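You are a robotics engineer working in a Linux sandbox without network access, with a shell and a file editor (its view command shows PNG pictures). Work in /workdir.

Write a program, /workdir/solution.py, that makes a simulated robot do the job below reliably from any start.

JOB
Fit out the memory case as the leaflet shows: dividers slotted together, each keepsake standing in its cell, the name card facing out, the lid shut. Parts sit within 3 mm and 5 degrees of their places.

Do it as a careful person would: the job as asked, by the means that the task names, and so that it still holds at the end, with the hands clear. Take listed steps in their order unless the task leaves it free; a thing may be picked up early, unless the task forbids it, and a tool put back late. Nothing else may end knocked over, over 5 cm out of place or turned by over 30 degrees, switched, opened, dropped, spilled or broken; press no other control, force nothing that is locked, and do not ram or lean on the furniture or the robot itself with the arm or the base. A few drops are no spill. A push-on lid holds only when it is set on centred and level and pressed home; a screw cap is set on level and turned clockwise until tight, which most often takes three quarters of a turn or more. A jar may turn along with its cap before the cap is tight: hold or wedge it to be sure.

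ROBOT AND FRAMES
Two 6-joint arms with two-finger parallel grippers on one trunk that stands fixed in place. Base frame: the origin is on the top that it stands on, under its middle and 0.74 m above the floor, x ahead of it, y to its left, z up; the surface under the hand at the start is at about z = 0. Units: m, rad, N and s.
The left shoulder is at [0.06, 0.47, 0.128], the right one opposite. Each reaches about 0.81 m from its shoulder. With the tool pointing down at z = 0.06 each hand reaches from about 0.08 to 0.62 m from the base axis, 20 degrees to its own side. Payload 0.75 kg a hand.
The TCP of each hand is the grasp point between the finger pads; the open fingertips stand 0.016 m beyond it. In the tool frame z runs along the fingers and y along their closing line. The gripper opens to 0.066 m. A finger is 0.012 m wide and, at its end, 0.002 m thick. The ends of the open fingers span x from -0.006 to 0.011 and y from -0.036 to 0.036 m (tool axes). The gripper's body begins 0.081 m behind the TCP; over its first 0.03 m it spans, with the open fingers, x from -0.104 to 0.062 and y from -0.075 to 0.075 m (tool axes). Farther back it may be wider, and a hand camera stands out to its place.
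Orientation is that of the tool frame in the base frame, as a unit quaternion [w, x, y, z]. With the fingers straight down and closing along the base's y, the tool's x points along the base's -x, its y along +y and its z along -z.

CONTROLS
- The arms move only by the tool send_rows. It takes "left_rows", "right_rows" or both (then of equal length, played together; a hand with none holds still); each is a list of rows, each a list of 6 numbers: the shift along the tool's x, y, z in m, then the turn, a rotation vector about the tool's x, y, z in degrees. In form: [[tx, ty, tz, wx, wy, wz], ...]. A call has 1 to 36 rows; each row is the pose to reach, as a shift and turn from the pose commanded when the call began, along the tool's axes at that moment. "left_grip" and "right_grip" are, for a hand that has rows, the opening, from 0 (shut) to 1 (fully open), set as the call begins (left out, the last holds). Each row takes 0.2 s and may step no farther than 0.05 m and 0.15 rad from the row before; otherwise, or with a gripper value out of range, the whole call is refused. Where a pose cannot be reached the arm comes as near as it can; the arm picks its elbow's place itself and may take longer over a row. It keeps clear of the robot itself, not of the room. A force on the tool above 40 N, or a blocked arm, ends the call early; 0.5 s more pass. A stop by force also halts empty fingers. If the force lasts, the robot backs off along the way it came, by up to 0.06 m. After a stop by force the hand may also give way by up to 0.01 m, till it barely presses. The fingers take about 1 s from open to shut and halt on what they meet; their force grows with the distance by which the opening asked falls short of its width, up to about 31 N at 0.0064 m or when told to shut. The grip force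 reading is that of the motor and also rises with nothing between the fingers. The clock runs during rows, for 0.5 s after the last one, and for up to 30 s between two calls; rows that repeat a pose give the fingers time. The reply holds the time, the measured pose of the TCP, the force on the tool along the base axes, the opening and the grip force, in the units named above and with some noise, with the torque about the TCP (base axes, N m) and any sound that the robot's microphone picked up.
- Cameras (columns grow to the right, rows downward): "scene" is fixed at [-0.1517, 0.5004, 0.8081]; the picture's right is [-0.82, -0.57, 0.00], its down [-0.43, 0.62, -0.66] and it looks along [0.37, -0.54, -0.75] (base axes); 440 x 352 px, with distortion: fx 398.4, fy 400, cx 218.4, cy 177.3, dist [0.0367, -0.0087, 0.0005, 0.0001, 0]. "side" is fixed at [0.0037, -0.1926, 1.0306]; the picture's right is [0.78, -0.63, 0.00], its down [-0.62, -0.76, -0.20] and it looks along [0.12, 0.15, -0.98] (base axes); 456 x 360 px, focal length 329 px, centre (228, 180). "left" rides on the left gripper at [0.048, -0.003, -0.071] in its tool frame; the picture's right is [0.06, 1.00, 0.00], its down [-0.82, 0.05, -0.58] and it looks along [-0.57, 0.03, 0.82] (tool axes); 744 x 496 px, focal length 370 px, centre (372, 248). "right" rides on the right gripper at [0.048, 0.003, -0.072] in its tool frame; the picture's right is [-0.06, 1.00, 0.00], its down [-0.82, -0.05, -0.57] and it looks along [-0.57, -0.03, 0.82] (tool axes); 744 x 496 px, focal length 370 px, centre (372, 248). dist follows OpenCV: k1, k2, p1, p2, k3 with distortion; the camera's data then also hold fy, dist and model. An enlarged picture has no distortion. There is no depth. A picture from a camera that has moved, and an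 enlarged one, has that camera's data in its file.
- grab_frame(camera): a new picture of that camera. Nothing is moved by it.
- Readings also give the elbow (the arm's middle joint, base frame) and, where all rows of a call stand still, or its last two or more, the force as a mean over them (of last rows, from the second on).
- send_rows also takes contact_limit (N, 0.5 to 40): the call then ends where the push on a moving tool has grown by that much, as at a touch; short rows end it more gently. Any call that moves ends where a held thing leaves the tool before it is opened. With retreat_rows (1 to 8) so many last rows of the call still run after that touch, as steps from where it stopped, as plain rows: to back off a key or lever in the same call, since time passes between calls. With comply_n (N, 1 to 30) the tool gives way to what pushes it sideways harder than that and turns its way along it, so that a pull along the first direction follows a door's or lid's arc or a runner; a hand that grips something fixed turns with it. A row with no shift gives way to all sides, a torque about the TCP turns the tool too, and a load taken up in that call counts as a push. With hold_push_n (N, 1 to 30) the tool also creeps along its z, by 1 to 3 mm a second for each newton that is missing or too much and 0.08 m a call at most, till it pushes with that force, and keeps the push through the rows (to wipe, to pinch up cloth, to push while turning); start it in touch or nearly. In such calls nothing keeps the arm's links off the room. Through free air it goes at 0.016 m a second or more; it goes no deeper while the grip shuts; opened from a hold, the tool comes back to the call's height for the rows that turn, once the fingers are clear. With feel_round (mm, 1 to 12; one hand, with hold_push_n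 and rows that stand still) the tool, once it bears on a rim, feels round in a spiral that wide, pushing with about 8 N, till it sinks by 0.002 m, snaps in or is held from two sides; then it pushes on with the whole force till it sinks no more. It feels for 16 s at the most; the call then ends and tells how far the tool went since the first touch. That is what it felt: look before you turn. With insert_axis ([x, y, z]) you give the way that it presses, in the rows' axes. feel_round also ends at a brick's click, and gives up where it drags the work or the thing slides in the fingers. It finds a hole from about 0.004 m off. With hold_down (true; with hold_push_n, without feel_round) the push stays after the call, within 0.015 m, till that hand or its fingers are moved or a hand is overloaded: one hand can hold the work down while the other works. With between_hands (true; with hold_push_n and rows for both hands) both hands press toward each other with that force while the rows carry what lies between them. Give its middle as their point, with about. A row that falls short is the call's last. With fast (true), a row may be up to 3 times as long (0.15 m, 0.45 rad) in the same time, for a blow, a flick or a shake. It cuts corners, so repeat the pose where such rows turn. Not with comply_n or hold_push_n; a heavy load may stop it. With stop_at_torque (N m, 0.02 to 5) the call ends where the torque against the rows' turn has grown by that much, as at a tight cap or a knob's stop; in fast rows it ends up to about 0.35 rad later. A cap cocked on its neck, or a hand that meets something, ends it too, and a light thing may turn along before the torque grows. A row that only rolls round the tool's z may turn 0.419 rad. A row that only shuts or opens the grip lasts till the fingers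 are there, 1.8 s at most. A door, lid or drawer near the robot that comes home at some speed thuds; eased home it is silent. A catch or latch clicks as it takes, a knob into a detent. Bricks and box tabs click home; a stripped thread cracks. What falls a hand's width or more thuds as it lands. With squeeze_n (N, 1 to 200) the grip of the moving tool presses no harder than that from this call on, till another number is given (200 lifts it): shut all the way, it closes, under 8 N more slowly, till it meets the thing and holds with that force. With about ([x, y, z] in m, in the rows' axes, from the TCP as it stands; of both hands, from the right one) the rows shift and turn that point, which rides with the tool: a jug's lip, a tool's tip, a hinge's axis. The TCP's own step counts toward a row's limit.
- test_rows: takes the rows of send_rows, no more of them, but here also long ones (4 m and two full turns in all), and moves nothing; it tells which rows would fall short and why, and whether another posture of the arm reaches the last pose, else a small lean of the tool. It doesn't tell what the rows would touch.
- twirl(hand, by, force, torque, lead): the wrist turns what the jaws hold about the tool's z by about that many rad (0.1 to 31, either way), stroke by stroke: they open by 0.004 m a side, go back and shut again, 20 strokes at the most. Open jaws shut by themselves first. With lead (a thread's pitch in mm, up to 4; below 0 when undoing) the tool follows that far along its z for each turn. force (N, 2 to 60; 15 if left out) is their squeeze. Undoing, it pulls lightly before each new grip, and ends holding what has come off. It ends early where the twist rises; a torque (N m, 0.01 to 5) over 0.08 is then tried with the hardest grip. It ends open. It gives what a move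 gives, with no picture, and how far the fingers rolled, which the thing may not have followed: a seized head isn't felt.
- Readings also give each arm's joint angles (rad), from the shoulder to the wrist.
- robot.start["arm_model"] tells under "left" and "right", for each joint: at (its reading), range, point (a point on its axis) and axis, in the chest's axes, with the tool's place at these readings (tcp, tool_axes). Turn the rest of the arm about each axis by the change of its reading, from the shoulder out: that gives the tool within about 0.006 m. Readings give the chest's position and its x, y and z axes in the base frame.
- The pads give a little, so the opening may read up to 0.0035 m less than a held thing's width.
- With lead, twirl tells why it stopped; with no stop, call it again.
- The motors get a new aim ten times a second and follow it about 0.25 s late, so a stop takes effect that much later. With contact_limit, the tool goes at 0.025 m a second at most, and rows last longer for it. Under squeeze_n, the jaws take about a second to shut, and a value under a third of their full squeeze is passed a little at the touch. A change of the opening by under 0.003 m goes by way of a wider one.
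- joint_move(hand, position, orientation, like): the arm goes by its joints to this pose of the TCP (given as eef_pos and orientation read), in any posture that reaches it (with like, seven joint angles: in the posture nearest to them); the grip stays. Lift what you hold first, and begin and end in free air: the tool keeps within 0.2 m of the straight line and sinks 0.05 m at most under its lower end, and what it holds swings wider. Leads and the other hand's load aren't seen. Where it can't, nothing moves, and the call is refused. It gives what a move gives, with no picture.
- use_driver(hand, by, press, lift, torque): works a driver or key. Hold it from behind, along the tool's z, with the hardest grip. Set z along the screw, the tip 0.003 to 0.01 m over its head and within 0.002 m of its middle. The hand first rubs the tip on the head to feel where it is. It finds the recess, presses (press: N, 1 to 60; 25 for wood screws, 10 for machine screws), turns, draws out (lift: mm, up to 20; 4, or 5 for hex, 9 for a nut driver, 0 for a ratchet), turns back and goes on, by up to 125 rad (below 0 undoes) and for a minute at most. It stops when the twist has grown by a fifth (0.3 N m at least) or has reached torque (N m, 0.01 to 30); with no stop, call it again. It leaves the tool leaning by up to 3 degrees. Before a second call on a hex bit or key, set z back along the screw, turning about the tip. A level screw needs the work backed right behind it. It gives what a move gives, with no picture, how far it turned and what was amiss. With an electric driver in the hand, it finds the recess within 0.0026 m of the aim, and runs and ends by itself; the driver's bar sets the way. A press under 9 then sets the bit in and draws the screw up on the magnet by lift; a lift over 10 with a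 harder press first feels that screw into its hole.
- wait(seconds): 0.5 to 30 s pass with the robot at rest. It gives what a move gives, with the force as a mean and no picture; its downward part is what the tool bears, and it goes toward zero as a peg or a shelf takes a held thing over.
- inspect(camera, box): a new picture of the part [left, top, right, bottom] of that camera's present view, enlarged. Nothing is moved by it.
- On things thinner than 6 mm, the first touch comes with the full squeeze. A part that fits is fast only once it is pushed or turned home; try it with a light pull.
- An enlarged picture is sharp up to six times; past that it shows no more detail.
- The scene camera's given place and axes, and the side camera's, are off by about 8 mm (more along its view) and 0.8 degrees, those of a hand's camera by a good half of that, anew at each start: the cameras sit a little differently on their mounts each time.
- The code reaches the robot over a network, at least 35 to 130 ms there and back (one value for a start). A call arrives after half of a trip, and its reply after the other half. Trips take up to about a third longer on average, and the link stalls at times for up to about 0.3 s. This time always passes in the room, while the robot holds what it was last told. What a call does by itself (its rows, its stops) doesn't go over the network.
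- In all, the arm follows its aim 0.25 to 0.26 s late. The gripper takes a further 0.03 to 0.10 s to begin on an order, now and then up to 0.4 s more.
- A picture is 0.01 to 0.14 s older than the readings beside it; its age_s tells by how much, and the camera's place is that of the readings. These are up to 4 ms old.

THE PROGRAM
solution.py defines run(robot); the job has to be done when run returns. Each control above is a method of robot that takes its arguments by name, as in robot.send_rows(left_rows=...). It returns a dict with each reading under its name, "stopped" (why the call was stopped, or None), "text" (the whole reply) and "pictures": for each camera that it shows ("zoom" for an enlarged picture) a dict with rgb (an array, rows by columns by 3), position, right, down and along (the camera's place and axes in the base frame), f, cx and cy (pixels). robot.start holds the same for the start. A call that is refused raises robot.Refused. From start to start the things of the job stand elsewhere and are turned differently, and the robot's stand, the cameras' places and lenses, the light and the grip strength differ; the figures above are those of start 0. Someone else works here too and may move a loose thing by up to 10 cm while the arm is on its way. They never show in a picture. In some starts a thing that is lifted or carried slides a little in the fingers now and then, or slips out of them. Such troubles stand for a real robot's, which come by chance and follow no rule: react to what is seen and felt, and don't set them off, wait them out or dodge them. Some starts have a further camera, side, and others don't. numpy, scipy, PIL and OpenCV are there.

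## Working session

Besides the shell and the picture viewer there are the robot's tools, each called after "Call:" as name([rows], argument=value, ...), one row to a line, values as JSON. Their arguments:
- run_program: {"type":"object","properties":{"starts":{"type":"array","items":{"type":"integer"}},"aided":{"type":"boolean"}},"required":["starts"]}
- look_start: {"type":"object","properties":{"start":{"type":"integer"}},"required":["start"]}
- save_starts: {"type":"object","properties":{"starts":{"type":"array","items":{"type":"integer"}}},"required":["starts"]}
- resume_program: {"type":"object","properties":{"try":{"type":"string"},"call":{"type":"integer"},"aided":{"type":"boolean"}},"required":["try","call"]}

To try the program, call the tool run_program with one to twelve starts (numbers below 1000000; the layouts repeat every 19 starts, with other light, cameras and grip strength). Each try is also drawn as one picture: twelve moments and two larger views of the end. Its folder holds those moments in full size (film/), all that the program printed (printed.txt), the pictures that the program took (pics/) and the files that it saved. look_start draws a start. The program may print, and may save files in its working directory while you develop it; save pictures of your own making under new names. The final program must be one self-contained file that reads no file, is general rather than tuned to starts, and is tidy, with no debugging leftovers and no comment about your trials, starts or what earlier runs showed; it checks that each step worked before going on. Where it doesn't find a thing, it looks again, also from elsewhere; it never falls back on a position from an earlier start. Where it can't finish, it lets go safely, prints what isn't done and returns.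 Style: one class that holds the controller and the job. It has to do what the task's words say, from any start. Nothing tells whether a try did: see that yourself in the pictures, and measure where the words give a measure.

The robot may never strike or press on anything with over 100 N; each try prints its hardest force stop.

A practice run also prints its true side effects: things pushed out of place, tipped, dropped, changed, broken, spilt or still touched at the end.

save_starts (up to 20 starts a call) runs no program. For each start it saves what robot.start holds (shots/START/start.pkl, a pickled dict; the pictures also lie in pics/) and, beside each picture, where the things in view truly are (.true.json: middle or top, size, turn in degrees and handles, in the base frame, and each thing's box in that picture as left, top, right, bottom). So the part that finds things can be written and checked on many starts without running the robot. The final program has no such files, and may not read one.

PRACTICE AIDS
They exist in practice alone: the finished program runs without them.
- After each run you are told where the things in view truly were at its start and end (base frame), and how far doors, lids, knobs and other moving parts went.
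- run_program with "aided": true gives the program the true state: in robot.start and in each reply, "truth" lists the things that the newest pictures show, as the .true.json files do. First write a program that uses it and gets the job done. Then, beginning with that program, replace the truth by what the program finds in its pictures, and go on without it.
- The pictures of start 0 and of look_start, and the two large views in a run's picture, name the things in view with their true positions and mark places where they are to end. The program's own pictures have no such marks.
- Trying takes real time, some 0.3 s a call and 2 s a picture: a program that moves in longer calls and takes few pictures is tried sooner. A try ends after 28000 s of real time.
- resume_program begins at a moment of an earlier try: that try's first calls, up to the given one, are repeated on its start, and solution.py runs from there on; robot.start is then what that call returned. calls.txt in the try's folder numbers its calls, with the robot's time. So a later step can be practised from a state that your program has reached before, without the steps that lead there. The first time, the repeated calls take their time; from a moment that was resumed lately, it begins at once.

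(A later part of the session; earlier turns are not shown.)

```bash
cd /workdir && cat src/50_parts.py
```

```text
    # ------------------------------------------------------------ dividers and card

    def survey_board(self):
        """Calibrates the hand cameras, finds the board and takes a first fix of both arms on it."""
        pictures = self.robot.start["pictures"]
        calibrated = {hand: self.calibrate(hand, self.make_view(hand, pictures[hand])) for hand in HANDS}
        board = self.find_board([self.hand_view(camera, picture) if camera in HANDS else self.make_view(camera, picture)
                                 for camera, picture in pictures.items()])
        self.add_body("board", board_shape(), board, sure=True)
        self.add_body("case", case_shape(), board, sure=True, doubt=self.case_play())
        for name, (form, place) in FIXTURES.items():
            self.add_body(name, form, board @ place)
        for name, (form, stand, _) in PARTS.items():
            self.add_body(name, form, board @ stand, sure=True, doubt=spread([0.6, 1, 0.02], [0.02, 0.7, 0.3], board))
        for hand in HANDS:
            side = np.sign(self.arms[hand].point[0, 1])
            for out, bearing in ((0.13, -25), (0.08, -35), (0.18, -15), (0.1, -10)):
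                self.travel(hand, self.viewpoint(hand, apply(board, [0, out * side, 0]), bearing * side, 0.08, 0.27, rise=-8))
                if not calibrated[hand]:
                    calibrated[hand] = self.calibrate(hand, self.snap(hand))
                view = self.snap(hand)
                if self.locate(view, least=0.72):
                    break
            else:
                raise Trouble("the board is not where it seemed to be")
            self.white_balance(view)
            self.spot(view, [name for name in ("lid", *KEEPSAKES) if name not in self.bodies])
            self.park(hand)

    def top_holds(self, name):
        """The ways in which a hand that holds a flat part from above can lower it into its place."""
        form, case = FORMS[name], self.bodies["case"]
        depth, flips = (7.5 * MM, [0]) if form is CARD else (17 * MM, [0, 180])
        for hand, pitch, yaw, flip in itertools.product(HANDS, (0, 8, 14, 20, 26, -8, -14), (90, -90), flips):
            hold, seat = tool((0, 0, form.half[2] - depth), yaw, pitch) @ at(-4, 0, -15), SEATS[name] @ at(0, 0, 0, flip)
            strain = self.strain(hand, [raised(case.T @ seat @ turn([tilt * DEG, 0, 0]) @ hold, up) for tilt in (-3, 3) for up in (0, 0.05)])
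            if strain < np.inf:
                yield NS(hand=hand, take=hold, seat=seat, cost=max(pitch, -2 * pitch) / 10, strain=strain, pinch=None)

    def edge_holds(self, name):
        """The ways in which a hand can pinch a flat part that lies on its face, with the fingertips on the ground."""
        part, form = self.bodies[name], FORMS[name]
        face = turn([0, np.sign(part.T[2, 0]) * np.pi / 2, 0])
        places, yaws = ([0], (0, 180)) if form is CARD else ([58, -58, 47, -47, 68, -68], (90, -90))
        for hand, place, yaw, pitch in itertools.product(HANDS, places, yaws, (0, 12, -12, 24, -24)):
            hold = face @ tool((0, place * MM, -form.half[0]), yaw, pitch) @ at(-4 - pitch / 4, 0, -16)
            width = 2 * form.half[1 if form is CARD else 2]
            spare = min(self.room(self.gripper_hull(part.T @ hold @ at(0, 0, -8), width + 12 * MM), [name]), 5 * MM)
            cost = self.strain(hand, [part.T @ hold @ at(0, 0, -back) for back in (5, HOVER)], width + 5 * MM, [name])
            if cost < np.inf:
                yield NS(hand=hand, take=hold, pinch=width, cost=cost / 2 + abs(pitch) / 8 - spare / (2 * MM))

    def meeting(self, name, giver, taker):
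        """A pose in the air at which two hands can both have a flat part, each with its own hold; or None."""
        options = []
        for x, y, yaw, roll in itertools.product((0.3, 0.22), (0, 0.08, -0.08), range(0, 360, 30), (-45, 45)):
            T = tool((x, y, 0.17), yaw, 0, roll) @ inv(taker.take)
            if max((T @ plan.take)[2, 2] for plan in (giver, taker)) < -0.55:
                cost = sum(self.strain(plan.hand, [T @ plan.take @ at(0, 0, -back) for back in (0, HOVER)], 0.04, [name]) for plan in (giver, taker))
                if cost < np.inf:
                    hulls = [self.hull(plan.hand, T @ plan.take, self.posture(plan.hand, T @ plan.take), 0.04) for plan in (giver, taker)]
                    if self.apart(*(hull[len(FINGER_HULL) * 2:] for hull in hulls)) > 0.015:
                        options.append((cost + 10 * abs(y), len(options), T))
        return min(options)[2] if options else None

    def plan_part(self, name):
        """Which hand takes a flat part and how: from above if it stands, else by its edges, to hand it to the other."""
        part, tops = self.bodies[name], list(self.top_holds(name))
        for plan in tops:
            poses = [part.T @ plan.take @ at(0, 0, -back) for back in (0, HOVER)]
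            plan.total = plan.cost + max(plan.strain, self.strain(plan.hand, poses, 0.01, [name]) if part.T[2, 2] > 0.7 else np.inf)
        if min((plan.total for plan in tops), default=np.inf) < np.inf:
            return min(tops, key=lambda plan: plan.total)
        for plan in sorted(self.edge_holds(name), key=lambda plan: plan.cost)[:12]:
            for plan.taker in sorted((top for top in tops if top.hand != plan.hand), key=lambda top: top.cost + top.strain)[:4]:
                plan.meeting = self.meeting(name, plan, plan.taker)
                if plan.meeting is not None:
                    return plan
        raise Trouble(f"no hand can take the {name} to its place")

    def hand_over(self, name, plan):
        """Picks up a flat part that lies on its face and passes it to the other hand, which takes it from above."""
        part, giver, taker, hold = self.bodies[name], plan.hand, plan.taker.hand, plan.taker.take
        self.take(giver, name, plan.take, plan.pinch, press=3)
        self.travel(giver, plan.meeting @ plan.take, speed=0.025)
        self.look(giver)
        self.travel(taker, part.T @ hold @ at(0, 0, -HOVER))
        for back, doubt in ((25, 4), (0, 1.5)):
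            if not self.shows(self.look(taker, {name: spread(doubt, doubt)}).support[name], 0.4):
                raise Trouble(f"the {name} is not seen in the hand")
            part.grasp = inv(self.where(giver)) @ part.T
            self.set_grip(taker, 0.03)
            self.move(taker, part.T @ hold @ at(0, 0, -back), speed=0.01)
            self.settle(taker, part.T @ hold @ at(0, 0, -back), 1 * MM, 3)
        self.take_hold(taker, name, hold, 2 * part.shape.half[0])
        self.release(giver, plan.pinch + 14 * MM, away=-0.05 * self.where(giver)[:3, 2])
        self.park(giver)

    def watch(self, hand, name, doubt, least=0.6):
        """This hand looks at a part near the case. True if the part was seen."""
        corners = np.array(np.meshgrid([-0.09, 0.09], [-0.12, 0.12], [0.01, 0.07])).reshape(3, -1).T
        view = self.look(hand, {name: doubt}, apply(self.bodies["case"].T, corners))
        return view.located and self.shows(view.support[name], least)

    def measure_part(self, hand, name):
        """Finds a held flat part: its own hand's camera shows its plane, the other one its place in that plane."""
        part, arm = self.bodies[name], self.arms[hand]
        view = self.look(hand)
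        if view.located:
            part.T = view.T @ inv(arm.mount) @ part.grasp
            if part.shape is not CARD:
                self.match(view, {name: spread([1, 0.02, 0.02], [0.02, 0.02, 0.7], part.T)}, [name])
        expected = part.T
        for slack in (1, 3):
            if self.watch(OTHER[hand], name, spread([0.15, 2 * slack, 2 * slack], [2 * slack, 0.1, 0.05], part.T)):
                part.grasp = inv(self.where(hand)) @ part.T
                return
            part.T = expected
        raise Trouble(f"the {name} is not seen in the hand")

    def feet(self, name, seat):
        """How far the two lower corners of a flat part are from their places: sideways, lengthwise and upwards."""
        part = self.bodies[name]
        corners = np.array([[0, s * part.shape.hi[:, 1].max(), part.shape.lo[:, 2].min()] for s in SIGNS])
        return (apply(inv(self.bodies["case"].T @ seat) @ part.T, corners) - corners) / MM

    def holding(self, name, seat, height, along=0, side=0, lean=0):
        """The tool's pose that puts a flat part's lower corners so many mm off their places (one value, or one for each)."""
        part = self.bodies[name]
        length, foot = 2 * part.shape.hi[:, 1].max() / MM, part.shape.lo[:, 2].min()
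        height, side = np.ones(2) * height, np.ones(2) * side
        tilt = turn([np.diff(height)[0] / length, lean * DEG, -np.diff(side)[0] / length])
        middle = at(side.mean(), along, height.mean() + foot / MM)
        return self.bodies["case"].T @ seat @ middle @ tilt @ pose((0, 0, -foot)) @ inv(part.grasp)

    def lower_divider(self, hand, name, seat):
        """Leads a divider past the rim and past the ribs or slots; where it catches, lifts it and tries anew."""
        part = self.bodies[name]
        rim, gate = RIM_Z - FLOOR_Z, 25.3 if part.shape is LONG else 15

        def place(*args, **options):
            return self.holding(name, seat, *args, **options)
        for attempt in range(12):
            self.measure_part(hand, name)
            side, along, height = self.feet(name, seat).T
            s = SIGNS[attempt % 2]
            if height.max() < rim - 2.5:  # the walls tell better than the picture where it is lengthwise
                part.grasp = part.grasp @ at(0, -along.mean(), 0)
            if height.max() >= rim - 2.5:
                slope = -4.5 * s * np.array(SIGNS)
                self.move(hand, place(rim + 8 + slope, -3 * s), speed=0.006)
                self.settle(hand, place(rim + 8 + slope, -3 * s), 1.2 * MM, 3)
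                self.move(hand, place(rim + slope, -3 * s), place(rim + slope, 4 * s), place(rim - 6, 4 * s), place(rim - 7),
                          speed=0.003, free=False)
            elif height.max() > gate - 2.5 or np.abs(side).max() > 4:
                self.move(hand, place(gate + 3), speed=0.005, free=False)
                self.settle(hand, place(gate + 3), 0.6 * MM, 3, free=False)
                sweep = [place(gate - 3 - 3 * k / 6, side=2 * s * np.sin((k + np.array([-0.4, 0.4])) * np.pi / 3)) for k in range(1, 7)]
                self.move(hand, place(gate - 3), *sweep, place(gate - 7), speed=0.0025, free=False)
            elif height.max() > 1.2:
                self.move(hand, place(-3), speed=0.005, free=False)
            else:
                return
        raise Trouble(f"the {name} does not go in")

    def lower_card(self, hand, name, seat):
        """Slides the card down the case's wall until its foot is in the holder, and sets it upright there."""
        mouth = 31.9 - FLOOR_Z

        def place(*args, **options):
            return self.holding(name, seat, *args, lean=-2, **options)
        for attempt in range(7):
            self.measure_part(hand, name)
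            side, _, height = self.feet(name, seat).T
            if height.max() < mouth - 2.5 and side.mean() > -2.2:
                self.move(hand, self.holding(name, seat, height.mean(), side=1.5), speed=0.001, free=False)
                return
            s = SIGNS[attempt % 2]
            self.move(hand, place(max(height.max() + 2, mouth + 5), side=-7), speed=0.006, free=False)
            self.move(hand, place(mouth + 5, side=-5), speed=0.008)
            self.settle(hand, place(mouth + 4, side=-3), 0.8 * MM, 3)
            sweep = [place(mouth - 2 - 0.7 * k, 2.2 * s * np.sin(k * np.pi / 3), 3) for k in range(7)]
            self.move(hand, place(mouth + 3, side=3), *sweep, speed=0.003, free=False)
        raise Trouble(f"the {name} does not go in")

    def watch_place(self, hand, name, avoid):
        """Brings a hand to where it sees a flat part's place in the case."""
        goal = self.bodies["case"].T @ SEATS[name]
        ends = np.array([[0, s * FORMS[name].half[1], z] for s in SIGNS for z in (0, 0.055)])
        self.travel(hand, self.vantage(hand, apply(goal, ends), avoid, goal[:3, 0]))

    def check_seat(self, hand, name, seat):
        """True, and noted as done, if this hand sees a flat part sitting in its place."""
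        part, before = self.bodies[name], self.bodies[name].T
        part.T = self.bodies["case"].T @ seat
        if not self.watch(hand, name, spread([0.6, 0.7, 0.7], [0.3, 2, 0.3], part.T), 0.45):
            part.T = before
        elif np.abs(self.feet(name, seat)).max() < 2.5:
            part.seat, part.sure = seat, part.shape is not CARD
            return True
        self.fallen[name], part.doubt = part.T, self.loose_doubt(part.shape, part.T)
        return False

    def fit_part(self, name):
        self.find(name)
        if self.off_seat(name) < 0.02:
            self.park("right")
            self.watch_place("left", name, [self.present_hull("right")])
            if self.check_seat("left", name, SEATS[name]):
                return
        plan = self.come_over(name, self.plan_part)
        if plan.pinch:
            self.hand_over(name, plan)
            plan = plan.taker
        else:
            self.take(plan.hand, name, plan.take, 2 * FORMS[name].half[0])
        hand, home = plan.hand, self.bodies["case"].T @ plan.seat @ plan.take
        hover = raised(home, 0.049)
        self.travel(hand, hover, height=hover[2, 3] + 0.006, speed=0.025)
        self.watch_place(OTHER[hand], name, [self.hull(hand, T, self.posture(hand, T), 0.02) for T in (hover, home)])
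        (self.lower_card if FORMS[name] is CARD else self.lower_divider)(hand, name, plan.seat)
        self.release(hand, 0.016)
        if not self.check_seat(OTHER[hand], name, plan.seat):
            raise Trouble(f"the {name} does not sit in its place")
```

```bash
cd /workdir && cat src/60_keepsakes.py src/70_lid.py src/80_job.py src/90_tail.py; cat tmp/e7.py tmp/aid.py tmp/dev.py
```

```text
    # ------------------------------------------------------------ keepsakes

    def in_case(self, T):
        return (np.abs((inv(self.bodies["case"].T) @ T)[:2, 3]) < [0.084, 0.114]).all()

    def holds(self, form, place, pitch, taking):
        """Ways to have a keepsake in the fingers that keep the gripper off the ground: how awkward each is, and the tool's pose in its frame."""
        inside, height = self.in_case(place), form.tip + 4 * MM if abs(pitch) < 90 else min(form.tip + 4 * MM, form.height - 7 * MM)
        rolls, backs = ([0], [0]) if not inside else (range(-15, 16, 5), [0, 3, 6]) if taking else ([0, -2.5, 2.5, -5, 5], [0])
        for roll, back in itertools.product(rolls, backs):
            first = tool((0, 0, height), 0, pitch, roll) @ at(-3.5, 0, -11 - back)
            for hold in ROUND_TURNS @ first:
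                x, y, z = (place @ hold)[:3, :3].T
                askew = inside * max(abs(y @ self.bodies["case"].T[:3, 0]) - 0.26, 0)
                if -0.7 < -x[2] < (0.6 if taking else 0.83) and abs(y[2]) < 0.55 and z[2] < -0.5 and (taking or askew < 0.5):
                    yield np.arccos(min(-z[2], 1)) / (20 * DEG) + abs(roll) / 6 + back / 2 + (2 if taking else 8) * askew, hold

    def best_hold(self, hand, name, place, pitch, taking):
        """The best of those ways for one hand, with its cost; or None."""
        form, options = FORMS[name], []
        least = form.width + (3 if self.in_case(place) else 9) * MM
        for cost, hold in self.holds(form, place, pitch, taking):
            T = place @ hold
            if self.room(self.gripper_hull(T, least), [name]) > -0.5 * MM:
                spare = min(self.room(self.gripper_hull(T @ at(0, 0, -7), least + 10 * MM), [name]), 8 * MM)
                wrist = abs((heading(T) / DEG - self.bearing(hand, T[:3, 3])) % 360 - 180)
                options.append((cost + wrist / 100 - spare / (4 * MM), len(options), hold))
        for cost, _, hold in sorted(options):
            T = place @ hold
            for P in (T, T @ at(0, 0, -HOVER) if taking else raised(T, 0.03), raised(T, CARRY_HEIGHT - T[2, 3])):
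                q = self.posture(hand, P)
                if q is None or self.room(self.hull(hand, P, q, least)[len(FINGER_HULL) * 2:]) < 8 * MM:
                    break
            else:
                return cost, hold
        return None

    def plan_carry(self, name, takes, goals, pitches):
        """The hand, its two holds and the goal with which a keepsake is best carried to one of the goals; or None."""
        best = None
        for pitch in pitches:
            if best and best.cost < abs(pitch) / 10 - 2.5:
                break
            for hand, goal in itertools.product(HANDS, goals):
                take = takes(hand, pitch)
                put = take and self.best_hold(hand, name, goal, pitch, False)
                if put and (not best or take[0] + put[0] < best.cost):
                    best = NS(cost=take[0] + put[0], hand=hand, take=take[1], put=put[1], goal=goal)
        return best

    def plan_keepsake(self, name):
        """The next leg of a keepsake's way: to its cell, or else to a free spot, where it is set down as upright as can be."""
        form, start, cell = FORMS[name], self.bodies[name].T, self.bodies["case"].T @ SEATS[name]

        def takes_at(place):
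            return functools.cache(lambda hand, pitch: self.best_hold(hand, name, place, pitch, True))

        def resting(spot, yaw, tilt):
            T = spot @ at(0, 0, 0, yaw) @ turn([0, tilt * DEG, 0])
            return raised(T, spot[2, 3] - apply(T, form.fine.points)[:, 2].min())
        takes = takes_at(start)
        plan = self.plan_carry(name, takes, [cell], CELL_PITCHES)
        if plan:
            return plan
        spots = [self.bodies["board"].T @ at(*spot) for spot in FREE_SPOTS]
        spots = [T for T in spots if self.room(np.array([[*T[:2, 3], z, 0] for z in (0.038, 0.05)]), [name, "board"]) > 0.04]
        spots.sort(key=lambda T: np.linalg.norm(T[:3, 3] - start[:3, 3]))
        leads_on = functools.cache(lambda k: self.plan_carry(name, takes_at(spots[k]), [cell], CELL_PITCHES))
        for tilt, (k, spot) in itertools.product((0, 15, 30, 45, 90, 130), enumerate(spots)):
            goals = [resting(spot, yaw, tilt) for yaw in range(0, 360, 30 if tilt else 360)]
            if tilt > 45:
                goals = [T for T in goals if any(self.best_hold(hand, name, T, tilt - 40, True) for hand in HANDS)]
            plan = self.plan_carry(name, takes, goals, SPOT_PITCHES)
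            if plan and leads_on(k):
                return plan
        raise Trouble(f"no hand can take the {name} to its cell")

    def put_keepsake(self, hand, name, goal, hold):
        """Sets the held keepsake down at goal; the fingers open only once it bears on the floor."""
        body, T = self.bodies[name], goal @ hold
        self.travel(hand, raised(T, CARRY_HEIGHT - T[2, 3]), CARRY_HEIGHT, speed=0.028)
        before = self.bodies["case"].T
        self.look(hand)
        if self.in_case(goal):
            goal = self.bodies["case"].T @ inv(before) @ goal
        T[:3, 3] += goal[:3, 3] - (T @ body.grasp)[:3, 3]
        self.move(hand, raised(T, 0.036), speed=0.01)
        self.settle(hand, raised(T, 0.036), 1.5 * MM, 3)
        for _ in range(3):
            self.move(hand, raised(T, 3 * MM), speed=0.007)
            self.settle(hand, raised(T, 3 * MM), 0.8 * MM, 3)
            self.move(hand, raised(T, -1.5 * MM), speed=0.003, free=False)
            if not self.in_case(goal) or np.linalg.norm(delta(self.where(hand), T)[:2]) < 1.1 * MM:
                break
        self.release(hand, self.opening_for(name, self.where(hand), body.shape.width))
        body.T = goal if goal[2, 2] < 0.5 else swung(goal, goal[:3, 3], np.array([0, 0, 1]))

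    def stand_keepsake(self, name):
        """Carries a keepsake, again if need be, until it is seen standing in the middle of its cell."""
        def stands():
            body = self.bodies[name]
            if self.off_seat(name) < allowed * MM and body.T[2, 2] > 0.99:
                body.seat = inv(self.bodies["case"].T) @ body.T
            return body.seat is not None
        for allowed in (2, 2, 2, 2.2, 2.4, 2.6, 2.6, 2.6):
            plan = self.come_over(name, self.plan_keepsake)
            if stands():
                return
            self.take(plan.hand, name, plan.take, FORMS[name].width)
            self.put_keepsake(plan.hand, name, plan.goal, plan.put)
            if self.in_case(plan.goal) and self.sight(plan.hand, name) < np.inf and stands():
                return
        raise Trouble(f"the {name} does not stand in the middle of its cell")
    # ------------------------------------------------------------ lid

    def plan_lid(self, name):
        """Which hand takes the lid's knob, how it holds it, and the lid's pose on the case."""
        lid, case, best = self.bodies[name], self.bodies["case"], NS(cost=np.inf)
        seat = min((SEATS[name] @ at(0, 0, 0, flip) for flip in (0, 180)), key=lambda T: self.swing(LID, case.T @ T, lid.T))
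        for pitch, hand, yaw in itertools.product((0, 8, 14, 20, 26), HANDS, range(0, 360, 15)):
            if best.cost < pitch / 10:
                break
            hold = tool((0, 0, 20 * MM), yaw, pitch) @ at(-3.5, 0, -9)
            cost = pitch / 10 + self.strain(hand, [raised(T @ hold, up) for T in (lid.T, case.T @ seat) for up in (0.065, 0)], FULL_OPEN, [name])
            if cost < best.cost:
                best = NS(cost=cost, hand=hand, take=hold, seat=seat)
        if best.cost == np.inf:
            raise Trouble("no hand can take the lid to the case")
        return best

    def measure_lid(self, hand, seat):
        """Finds the lid with the given hand's camera. Returns how far its corners are from their places, in mm."""
        lid = self.bodies["lid"]
        expected = lid.T
        for slack in (1, 3):
            if self.watch(hand, "lid", spread(1.5 * slack, [1.5 * slack, 1.5 * slack, 0.7 * slack], lid.T), 0.7):
                corners = np.array([[x * 0.084, y * 0.114, 0] for x in SIGNS for y in SIGNS])
                return (apply(inv(self.bodies["case"].T @ seat) @ lid.T, corners) - corners) / MM
            lid.T = expected
        raise Trouble("the lid is not seen over the case")

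    def lower_lid(self, hand, seat):
        """Dips one corner of the lid's lip into the case, slides it against both walls there, and levels the lid."""
        lid = self.bodies["lid"]

        def place(height, shift=0, dip=0):
            return (self.bodies["case"].T @ seat @ at(x * shift, y * shift, height)
                    @ turn([-y * dip / 114, x * dip / 84, 0]) @ inv(lid.grasp))
        for x, y in [(1, 1), (-1, -1), (1, -1), (-1, 1)] * 2:
            off = self.measure_lid(OTHER[hand], seat)
            lid.grasp = inv(self.where(hand)) @ lid.T
            if np.abs(off[:, 2]).max() < 1.8 and np.abs(off).max() < 2.6:
                return
            self.move(hand, place(18, -3, 3), speed=0.006)
            self.settle(hand, place(18, -3, 3), 1 * MM, 3)
            self.move(hand, place(3, -3, 3), speed=0.003, free=False)
            self.move(hand, place(1, 4, 3), place(-2, 3, 1), place(-4), speed=0.002, free=False)
        raise Trouble("the lid does not go in")

    def shut_lid(self, name):
        plan = self.come_over(name, self.plan_lid)
        hand, other, hold, seat = plan.hand, OTHER[plan.hand], plan.take, plan.seat
        self.take(hand, name, hold, 22 * MM)
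        goal = self.bodies["case"].T @ seat
        hover = raised(goal @ hold, 0.022)
        avoid = [self.hull(hand, T, self.posture(hand, T), 0.03) for T in (hover, goal @ hold)]
        self.travel(hand, hover, hover[2, 3] + 0.004, speed=0.022)
        self.travel(other, self.vantage(other, apply(goal, LID.rough.points[::40] * [0.75, 0.75, 0] + [0, 0, 0.019]), avoid))
        self.lower_lid(hand, seat)
        self.release(hand, 0.04)
        if np.abs(self.measure_lid(other, seat)).max() > 2.8:
            self.lose(name)
            raise Trouble("the lid does not sit in its place")
        self.bodies[name].seat = seat


    # ------------------------------------------------------------ the job

    def let_go(self):
        """Sets down what the hands hold and lifts them clear."""
        for hand in sorted(HANDS, key=lambda hand: bool(self.arms[hand].held)):
            arm, T, name = self.arms[hand], self.where(hand), self.arms[hand].held
            if name:
                drop = next((dz for dz in np.arange(0, 0.3, MM) if self.room(self.load_hull(hand, raised(T, -dz)), [name]) < 0), 0)
                self.move(hand, raised(T, -drop - 2 * MM), speed=0.008, free=False)
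                self.release(hand, self.now[hand + "_opening"] + 8 * MM)
                self.lose(name)
            elif T[2, 3] < 0.075:
                self.release(hand, self.now[hand + "_opening"] + 8 * MM)
            elif arm.grip < 1:
                self.set_grip(hand, FULL_OPEN, squeeze_n=200)

    def do_step(self, name):
        """Does one step of the leaflet; after a mishap it clears the hands and begins that step anew."""
        step = self.fit_part if name in PARTS else self.stand_keepsake if name in KEEPSAKES else self.shut_lid
        for attempt in range(6):
            try:
                if attempt:
                    self.let_go()
                return step(name)
            except Trouble as trouble:
                print(f"Mishap: {trouble}.")
        raise Trouble(f"too many mishaps with the {name}")

    def to_do(self):
        return [name for name in STEPS if name not in self.seated()]

    def run(self):
        try:
            self.survey_board()
            self.explore(["lid", *KEEPSAKES], 20)
            while self.to_do():
                self.do_step(self.to_do()[0])
        except (Trouble, self.robot.Refused) as trouble:
            print(f"Stopped: {trouble}. Not done: {', '.join(self.to_do())}.")
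        try:
            self.let_go()
            for hand in HANDS:
                self.park(hand)
        except (Trouble, self.robot.Refused) as trouble:
            print(f"The hands are not parked: {trouble}.")


def run(robot):
    MemoryCaseJob(robot).run()
def terr(j,n):
    "true minus believed position (mm), from the aided truth"
    if n not in j.bodies: return None
    try:
        if n in KN:
            if KN[n] not in j.robot.fresh: return 'unseen'
            return mm(delta(tpose(j,n),j.bodies[n].T))[:3].round(1).tolist(),'tilt',j.robot.truth[KN[n]]['tilt']
        if n=='lid':
            t=j.robot.truth['glazed lid']; p=apply(j.bodies['board'].T,np.array(t['centre'])-origin(j))
            return ((p-apply(j.bodies[n].T,[0,0,.01525]))*1000).round(1).tolist(),'tilt',t['tilt']
    except KeyError: return ''
def _evidence(j,part,name,T,least):
    t,s,w=(v[0] for v in j.likeness(part,FORMS[name],T[None])); j.fit_note=name,t,t/max(s,1),s/max(w,1); return MemoryCaseJob.evidence(j,part,name,T,least)
def tilt_of(j,n): return round(np.degrees(np.arccos(np.clip(j.bodies[n].T[2,2],-1,1)))) if n in j.bodies else None
def _sight(j,hand,name):
    j.fit_note=None; d=MemoryCaseJob.sight(j,hand,name)
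    f=j.fit_note
    print(f'   sight v{j.nv} moved {d*1000:.1f}',np.round(f[1:],2).tolist() if f else getattr(j.last,'support',{}).get(name),'tilt',tilt_of(j,name),'off',round(j.off_seat(name)*1000,1),terr(j,name) or '','' if getattr(j.last,'located',1) else 'UNLOCATED'); return d
def _take_hold(j,hand,name,hold,width):
    off=mm(delta(j.where(hand),j.bodies[name].T@hold))
    try: MemoryCaseJob.take_hold(j,hand,name,hold,width)
    finally: print('   grasp',hand,round(j.now[hand+'_opening']*1000,1),'of',round(width*1000,1),j.now[hand+'_grasp_force'],off,'pitch',round(np.degrees(np.arccos(-hold[2,2]))),'call',j.robot.n)
def _watch(j,hand,name,*a,**k):
    r=MemoryCaseJob.watch(j,hand,name,*a,**k); j.sup=j.last.support[name].round(); 
    if not r: print('      NOT SEEN',j.sup,'located',j.last.located,'v',j.nv)
    return r
def _measure(j,hand,name):
    g=j.bodies[name].grasp; MemoryCaseJob.measure_part(j,hand,name); print('      change',mm(delta(inv(g)@j.bodies[name].grasp,np.eye(4))).round(1),end='')
def _feet(j,name,seat):
    o=MemoryCaseJob.feet(j,name,seat); print('      ',o.round(1).tolist(),j.sup,'c',j.robot.n,'v',j.nv); return o
def _mlid(j,hand,seat):
    o=MemoryCaseJob.measure_lid(j,hand,seat); print('      ',o.round(1).tolist(),j.sup,'c',j.robot.n,'v',j.nv); return o
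def _release(j,hand,width,**k):
    n=j.arms[hand].held
    if n in KEEPSAKES: print('   put',(apply(inv(j.bodies['case'].T@SEATS[n]),j.bodies[n].T[:3,3])*1000).round(1),'tilt',tilt_of(j,n),round(j.now[hand+'_opening']*1000,1),j.now[hand+'_ft_force'],'call',j.robot.n)
    MemoryCaseJob.release(j,hand,width,**k)
Dev.evidence=_evidence; Dev.take_hold=_take_hold; Dev.watch=_watch; Dev.measure_part=_measure; Dev.feet=_feet; Dev.measure_lid=_mlid; Dev.release=_release
def _spot(j,view,names):
    names=list(names); MemoryCaseJob.spot(j,view,names)
    print(f'   spot v{j.nv} {view.camera}','' if getattr(view,'located',1) else 'UNLOCATED',[(n,terr(j,n)) for n in names if n in j.bodies])
def _step(j,name):
    j.stage=name; print(name,'call',j.robot.n,'t',j.now['time']); return MemoryCaseJob.do_step(j,name)
Dev.sight=_sight; Dev.spot=_spot; Dev.do_step=_step
def main(j): j.run()
def true_pose(t,o,board):
    "pose of a keepsake's base in my world from truth t; o = true board origin"
    p=np.array(t['centre'])-o; h=t['size'][2]
    if t['tilt']:
        out=np.array([MAT_X[0]*MM-p[0],p[0]-MAT_X[1]*MM,MAT_Y[0]*MM-p[1],p[1]-MAT_Y[1]*MM]); d=np.array([[-1,0,0],[1,0,0],[0,-1,0],[0,1,0]])[out.argmax()]
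        R=rot(np.cross([0,0,1],d)*t['tilt']*DEG); return board@pose(p-R[:,2]*h/2,R)
    z=min((0,MAT_Z*MM,FLOOR_Z*MM),key=lambda z:abs(z-p[2]+h/2))
    return board@pose([p[0],p[1],z])
KN={'lighthouse':'model lighthouse','sand jar':'little sand jar','shell':'sea urchin shell','compass':'pocket compass','pebble':'beach pebble','buoy':'model buoy','reel':'kite string reel','larch cone':'larch cone','film tub':'green-topped film tub'}
def origin(j):
    L=[t for t in j.robot.start['truth'] if t['name']=='long divider']
    if not L: return np.array([.265,-.015,0])
    return np.array([min(t['centre'][0] for t in L)+.080,L[0]['centre'][1]-.260,0])
def tpose(j,n): return true_pose(j.robot.truth[KN[n]],origin(j),j.bodies['board'].T)
import pickle, os, time, traceback
np.set_printoptions(precision=2, suppress=True, linewidth=200)
def mm(d): d = np.asarray(d); return np.r_[d[:3] * 1000, d[3:] / DEG].round(2)
def draw(v, label=''):
    im = np.clip(v.rgb[..., ::-1], 0, 255).astype(np.uint8).copy()
    cs, _ = cv2.findContours(v.hidden, cv2.RETR_LIST, cv2.CHAIN_APPROX_NONE); cv2.drawContours(im, cs, -1, (255, 0, 255), 1)
    S = getattr(v, 'samples', None)
    if S is not None:
        for p, t, ok in zip(S.uv, S.tangent, S.found):
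            cv2.line(im, tuple((((p - t) + .5) * 16 - 8).astype(int)), tuple((((p + t) + .5) * 16 - 8).astype(int)), (0, 255, 0) if ok else (0, 0, 255), 1, cv2.LINE_AA, 4)
    for P, c in getattr(v, 'marks', []):
        cv2.polylines(im, [(np.asarray(P) * 16).astype(np.int32)], True, c, 1, cv2.LINE_AA, 4)
    im = np.ascontiguousarray(im[::-1, ::-1]) if v.camera in HANDS else im
    cv2.putText(im, label, (4, 14), 0, .5, (0, 255, 255), 1)
    return im
class Counter:
    def __init__(s, robot): s.r = robot; s.start = robot.start; s.truth = {t["name"]: t for t in robot.start.get("truth", [])}; s.fresh = set(); s.n = 0; s.Refused = robot.Refused; s.log = []
    def __getattr__(s, k):
        def f(**a):
            s.n += 1; r = getattr(s.r, k)(**a)
            if k == 'send_rows' and (r['stopped'] or 'out of reach' in r['text']):
                print(f'   [call {s.n} ended early: {r["stopped"]}', *[l for l in r['text'].split('\n') if 'reach' in l], ']')
            snd = [l for l in r['text'].split('\n') if 'sound' in l.lower() or 'heard' in l.lower()]
            if snd: print(f'   [call {s.n}]', snd)
            if r.get('pictures') and 'truth' in r: s.truth.update({t['name']: t for t in r['truth']}); s.fresh = {t['name'] for t in r['truth']}
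            s.log.append((s.n, k, a, {x: y for x, y in r.items() if x != 'pictures'}))
            return r
        return f
class Dev(MemoryCaseJob):
    nv = 0; last = None
    def __init__(s, robot):
        super().__init__(Counter(robot)); s.t0 = time.time(); s.fixlog = []
    def flush(s):
        v = s.last
        if v is None: return
        cv2.imwrite(f'v{v.number:03d}.jpg', draw(v, f'{v.number} {v.camera} call {v.call} {getattr(s, "stage", "")}'), [1, 92])
        s.last = None
    def hand_view(s, hand, picture):
        s.flush(); v = super().hand_view(hand, picture); s.nv += 1; v.number = s.nv; v.call = s.robot.n; s.last = v
        d = dict(vars(v)); d['rgb'] = cv2.imencode('.png', v.rgb.astype(np.uint8))[1]; d['hidden'] = cv2.imencode('.png', v.hidden)[1]; d['fingers'] = cv2.imencode('.png', v.fingers)[1]
        pickle.dump((d, s.state()), open(f'v{v.number:03d}.pkl', 'wb'))
        return v
    def learn(s, hand, q, error, cov):
        s.fixlog.append((hand, q, error, cov, s.misreading(hand, q, True), s.arms[hand].aim, s.nv, s.arms[hand].held)); super().learn(hand, q, error, cov)
    def state(s):
        d = {k: v for k, v in vars(s).items() if k not in ('robot', 'last', 'fixlog', 'bodies', 'arms', 'now', 't0')}
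        d['truth'] = dict(s.robot.truth); d['fresh'] = s.robot.fresh
        d['now'] = {k: v for k, v in s.now.items() if k != 'pictures'}
        d['bodies'] = {n: {k: v for k, v in vars(b).items() if k != 'shape'} for n, b in s.bodies.items()}
        d['arms'] = {h: {k: v for k, v in vars(a).items() if k != 'gain'} for h, a in s.arms.items()}
        return d
    def finish(s):
        s.flush(); pickle.dump((s.fixlog, s.robot.log), open('log.pkl', 'wb'))
        print('calls', s.robot.n, 'views', s.nv, 'robot time', s.now['time'], 'real', round(time.time() - s.t0))
def run(robot):
    pickle.dump(robot.start, open('start.pkl', 'wb'))
    j = Dev(robot)
    try: main(j)
    except Exception: print(traceback.format_exc())
    j.finish()
```

Call:
run_program(starts=[20,21,22])

```text
start 20: the program ran to its end; ended at 589 s after 417 calls; force stops 0; side effects: none; picture: runs/023_start20/film.png
truly, at the start (base frame, m): long divider middle [0.185, 0.245, 0.021], turned -90.0 degrees; short divider middle [0.185, -0.245, 0.021], turned -90.0 degrees; long divider middle [0.232, 0.245, 0.021], turned -90.0 degrees; short divider middle [0.232, -0.245, 0.021], turned -90.0 degrees; model lighthouse middle [0.287, -0.309, 0.022], turned -104.0 degrees; little sand jar middle [0.045, -0.159, 0.016], turned 151.0 degrees; sea urchin shell middle [0.339, -0.173, 0.017], turned 20.0 degrees; pocket compass middle [0.439, -0.18, 0.013], turned -63.0 degrees; beach pebble middle [0.412, -0.056, 0.016], turned -110.0 degrees; model buoy middle [0.448, -0.247, 0.021], turned -68.0 degrees; kite string reel middle [0.341, -0.245, 0.019], turned 14.0 degrees; larch cone middle [0.421, -0.342, 0.022], turned -21.0 degrees; green-topped film tub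 middle [0.09, 0.063, 0.015], turned -133.0 degrees; glazed lid middle [0.358, 0.25, 0.021], turned -90.0 degrees; seaside name card middle [0.285, -0.21, 0.022], turned -90.0 degrees; memory case middle [0.262, -0.015, 0.028], turned -90.0 degrees
truly, at the end (base frame, m): long divider middle [0.238, -0.015, 0.026], turned -90.0 degrees; short divider middle [0.264, -0.052, 0.026], turned 178.0 degrees; long divider middle [0.29, -0.016, 0.026], turned -90.0 degrees; short divider middle [0.264, 0.021, 0.026], turned 179.0 degrees; model lighthouse middle [0.316, 0.057, 0.027], turned -134.0 degrees; little sand jar middle [0.315, -0.015, 0.027], turned 61.0 degrees; sea urchin shell middle [0.316, -0.087, 0.022], turned -55.0 degrees; pocket compass middle [0.265, 0.056, 0.018], turned -109.0 degrees; beach pebble middle [0.264, -0.016, 0.021], turned -155.0 degrees; model buoy middle [0.264, -0.087, 0.026], turned -128.0 degrees; kite string reel middle [0.213, 0.057, 0.024], turned -31.0 degrees; larch cone middle [0.213, -0.016, 0.027], turned -36.0 degrees; green-topped film tub middle [0.212, -0.087, 0.026], turned 167.0 degrees; glazed lid middle [0.265, -0.017, 0.059], turned -90.0 degrees; seaside name card middle [0.179, -0.015, 0.028], turned -91.0 degrees; folded cream baby top middle [0.403, 0.736, 0.034], turned -89.0 degrees

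start 21: the program ran to its end; ended at 756 s after 494 calls; force stops 0; side effects: none; picture: runs/023_start21/film.png
truly, at the start (base frame, m): long divider middle [0.235, 0.245, 0.021], turned -90.0 degrees; short divider middle [0.235, -0.245, 0.021], turned -90.0 degrees; long divider middle [0.282, 0.245, 0.021], turned -90.0 degrees; short divider middle [0.282, -0.245, 0.021], turned -90.0 degrees; model lighthouse middle [0.191, -0.27, 0.019], turned 134.0 degrees; little sand jar middle [0.597, -0.3, 0.016], turned 28.0 degrees; sea urchin shell middle [0.434, 0.089, 0.017], turned 77.0 degrees; pocket compass middle [0.43, -0.246, 0.013], turned -149.0 degrees; beach pebble middle [0.162, 0.005, 0.01], turned -119.0 degrees; model buoy middle [0.346, -0.286, 0.021], turned 89.0 degrees; kite string reel middle [0.318, -0.343, 0.019], turned -117.0 degrees; larch cone middle [0.499, 0.075, 0.022], turned -73.0 degrees; green-topped film tub middle [0.485, -0.084, 0.021], turned -43.0 degrees; glazed lid middle [0.408, 0.25, 0.021], turned -90.0 degrees; seaside name card middle [0.335, -0.21, 0.022], turned -90.0 degrees; memory case middle [0.312, -0.015, 0.028], turned -90.0 degrees
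truly, at the end (base frame, m): long divider middle [0.289, -0.016, 0.026], turned -90.0 degrees; short divider middle [0.315, -0.051, 0.026], turned -179.0 degrees; long divider middle [0.34, -0.015, 0.026], turned -90.0 degrees; short divider middle [0.314, 0.02, 0.026], turned -180.0 degrees; model lighthouse middle [0.368, 0.057, 0.027], turned -73.0 degrees; little sand jar middle [0.367, -0.015, 0.027], turned 58.0 degrees; sea urchin shell middle [0.367, -0.088, 0.022], turned -13.0 degrees; pocket compass middle [0.317, 0.056, 0.018], turned 1.0 degrees; beach pebble middle [0.315, -0.015, 0.021], turned -45.0 degrees; model buoy middle [0.313, -0.087, 0.026], turned 58.0 degrees; kite string reel middle [0.263, 0.056, 0.024], turned -148.0 degrees; larch cone middle [0.261, -0.016, 0.027], turned -28.0 degrees; green-topped film tub middle [0.261, -0.087, 0.026], turned -88.0 degrees; glazed lid middle [0.316, -0.016, 0.059], turned -90.0 degrees; seaside name card middle [0.229, -0.015, 0.028], turned -90.0 degrees; folded cream baby top middle [0.453, 0.736, 0.034], turned -89.0 degrees

start 22: the program ran to its end; ended at 686 s after 476 calls; force stops 0; side effects: none; picture: runs/023_start22/film.png
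truly, at the start (base frame, m): long divider middle [0.235, 0.195, 0.021], turned -90.0 degrees; short divider middle [0.235, -0.295, 0.021], turned -90.0 degrees; long divider middle [0.282, 0.195, 0.021], turned -90.0 degrees; short divider middle [0.282, -0.295, 0.021], turned -90.0 degrees; model lighthouse middle [0.341, -0.319, 0.022], turned 112.0 degrees; little sand jar middle [0.456, -0.427, 0.022], turned 152.0 degrees; sea urchin shell middle [0.462, 0.03, 0.017], turned 170.0 degrees; pocket compass middle [0.36, -0.446, 0.011], turned -102.0 degrees; beach pebble middle [0.159, -0.119, 0.01], turned 55.0 degrees; model buoy middle [0.462, -0.362, 0.021], turned 21.0 degrees; kite string reel middle [0.435, -0.153, 0.019], turned -119.0 degrees; larch cone middle [0.541, -0.357, 0.016], turned -167.0 degrees; green-topped film tub middle [0.439, -0.03, 0.021], turned -161.0 degrees; glazed lid middle [0.408, 0.2, 0.021], turned -90.0 degrees; seaside name card middle [0.335, -0.26, 0.022], turned -90.0 degrees; memory case middle [0.312, -0.065, 0.028], turned -90.0 degrees
truly, at the end (base frame, m): long divider middle [0.289, -0.065, 0.026], turned -90.0 degrees; short divider middle [0.315, -0.101, 0.026], turned 180.0 degrees; long divider middle [0.341, -0.065, 0.026], turned -90.0 degrees; short divider middle [0.316, -0.029, 0.026], turned 180.0 degrees; model lighthouse middle [0.368, 0.008, 0.027], turned 66.0 degrees; little sand jar middle [0.367, -0.064, 0.027], turned 152.0 degrees; sea urchin shell middle [0.367, -0.137, 0.022], turned 123.0 degrees; pocket compass middle [0.317, 0.007, 0.018], turned -101.0 degrees; beach pebble middle [0.317, -0.065, 0.021], turned -20.0 degrees; model buoy middle [0.316, -0.137, 0.026], turned 5.0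 degrees; kite string reel middle [0.265, 0.009, 0.024], turned -134.0 degrees; larch cone middle [0.265, -0.063, 0.027], turned 178.0 degrees; green-topped film tub middle [0.262, -0.136, 0.026], turned 34.0 degrees; glazed lid middle [0.316, -0.065, 0.059], turned -90.0 degrees; seaside name card middle [0.23, -0.065, 0.028], turned -90.0 degrees; green twine spool middle [0.665, 0.49, 0.025], turned 90.0 degrees
```

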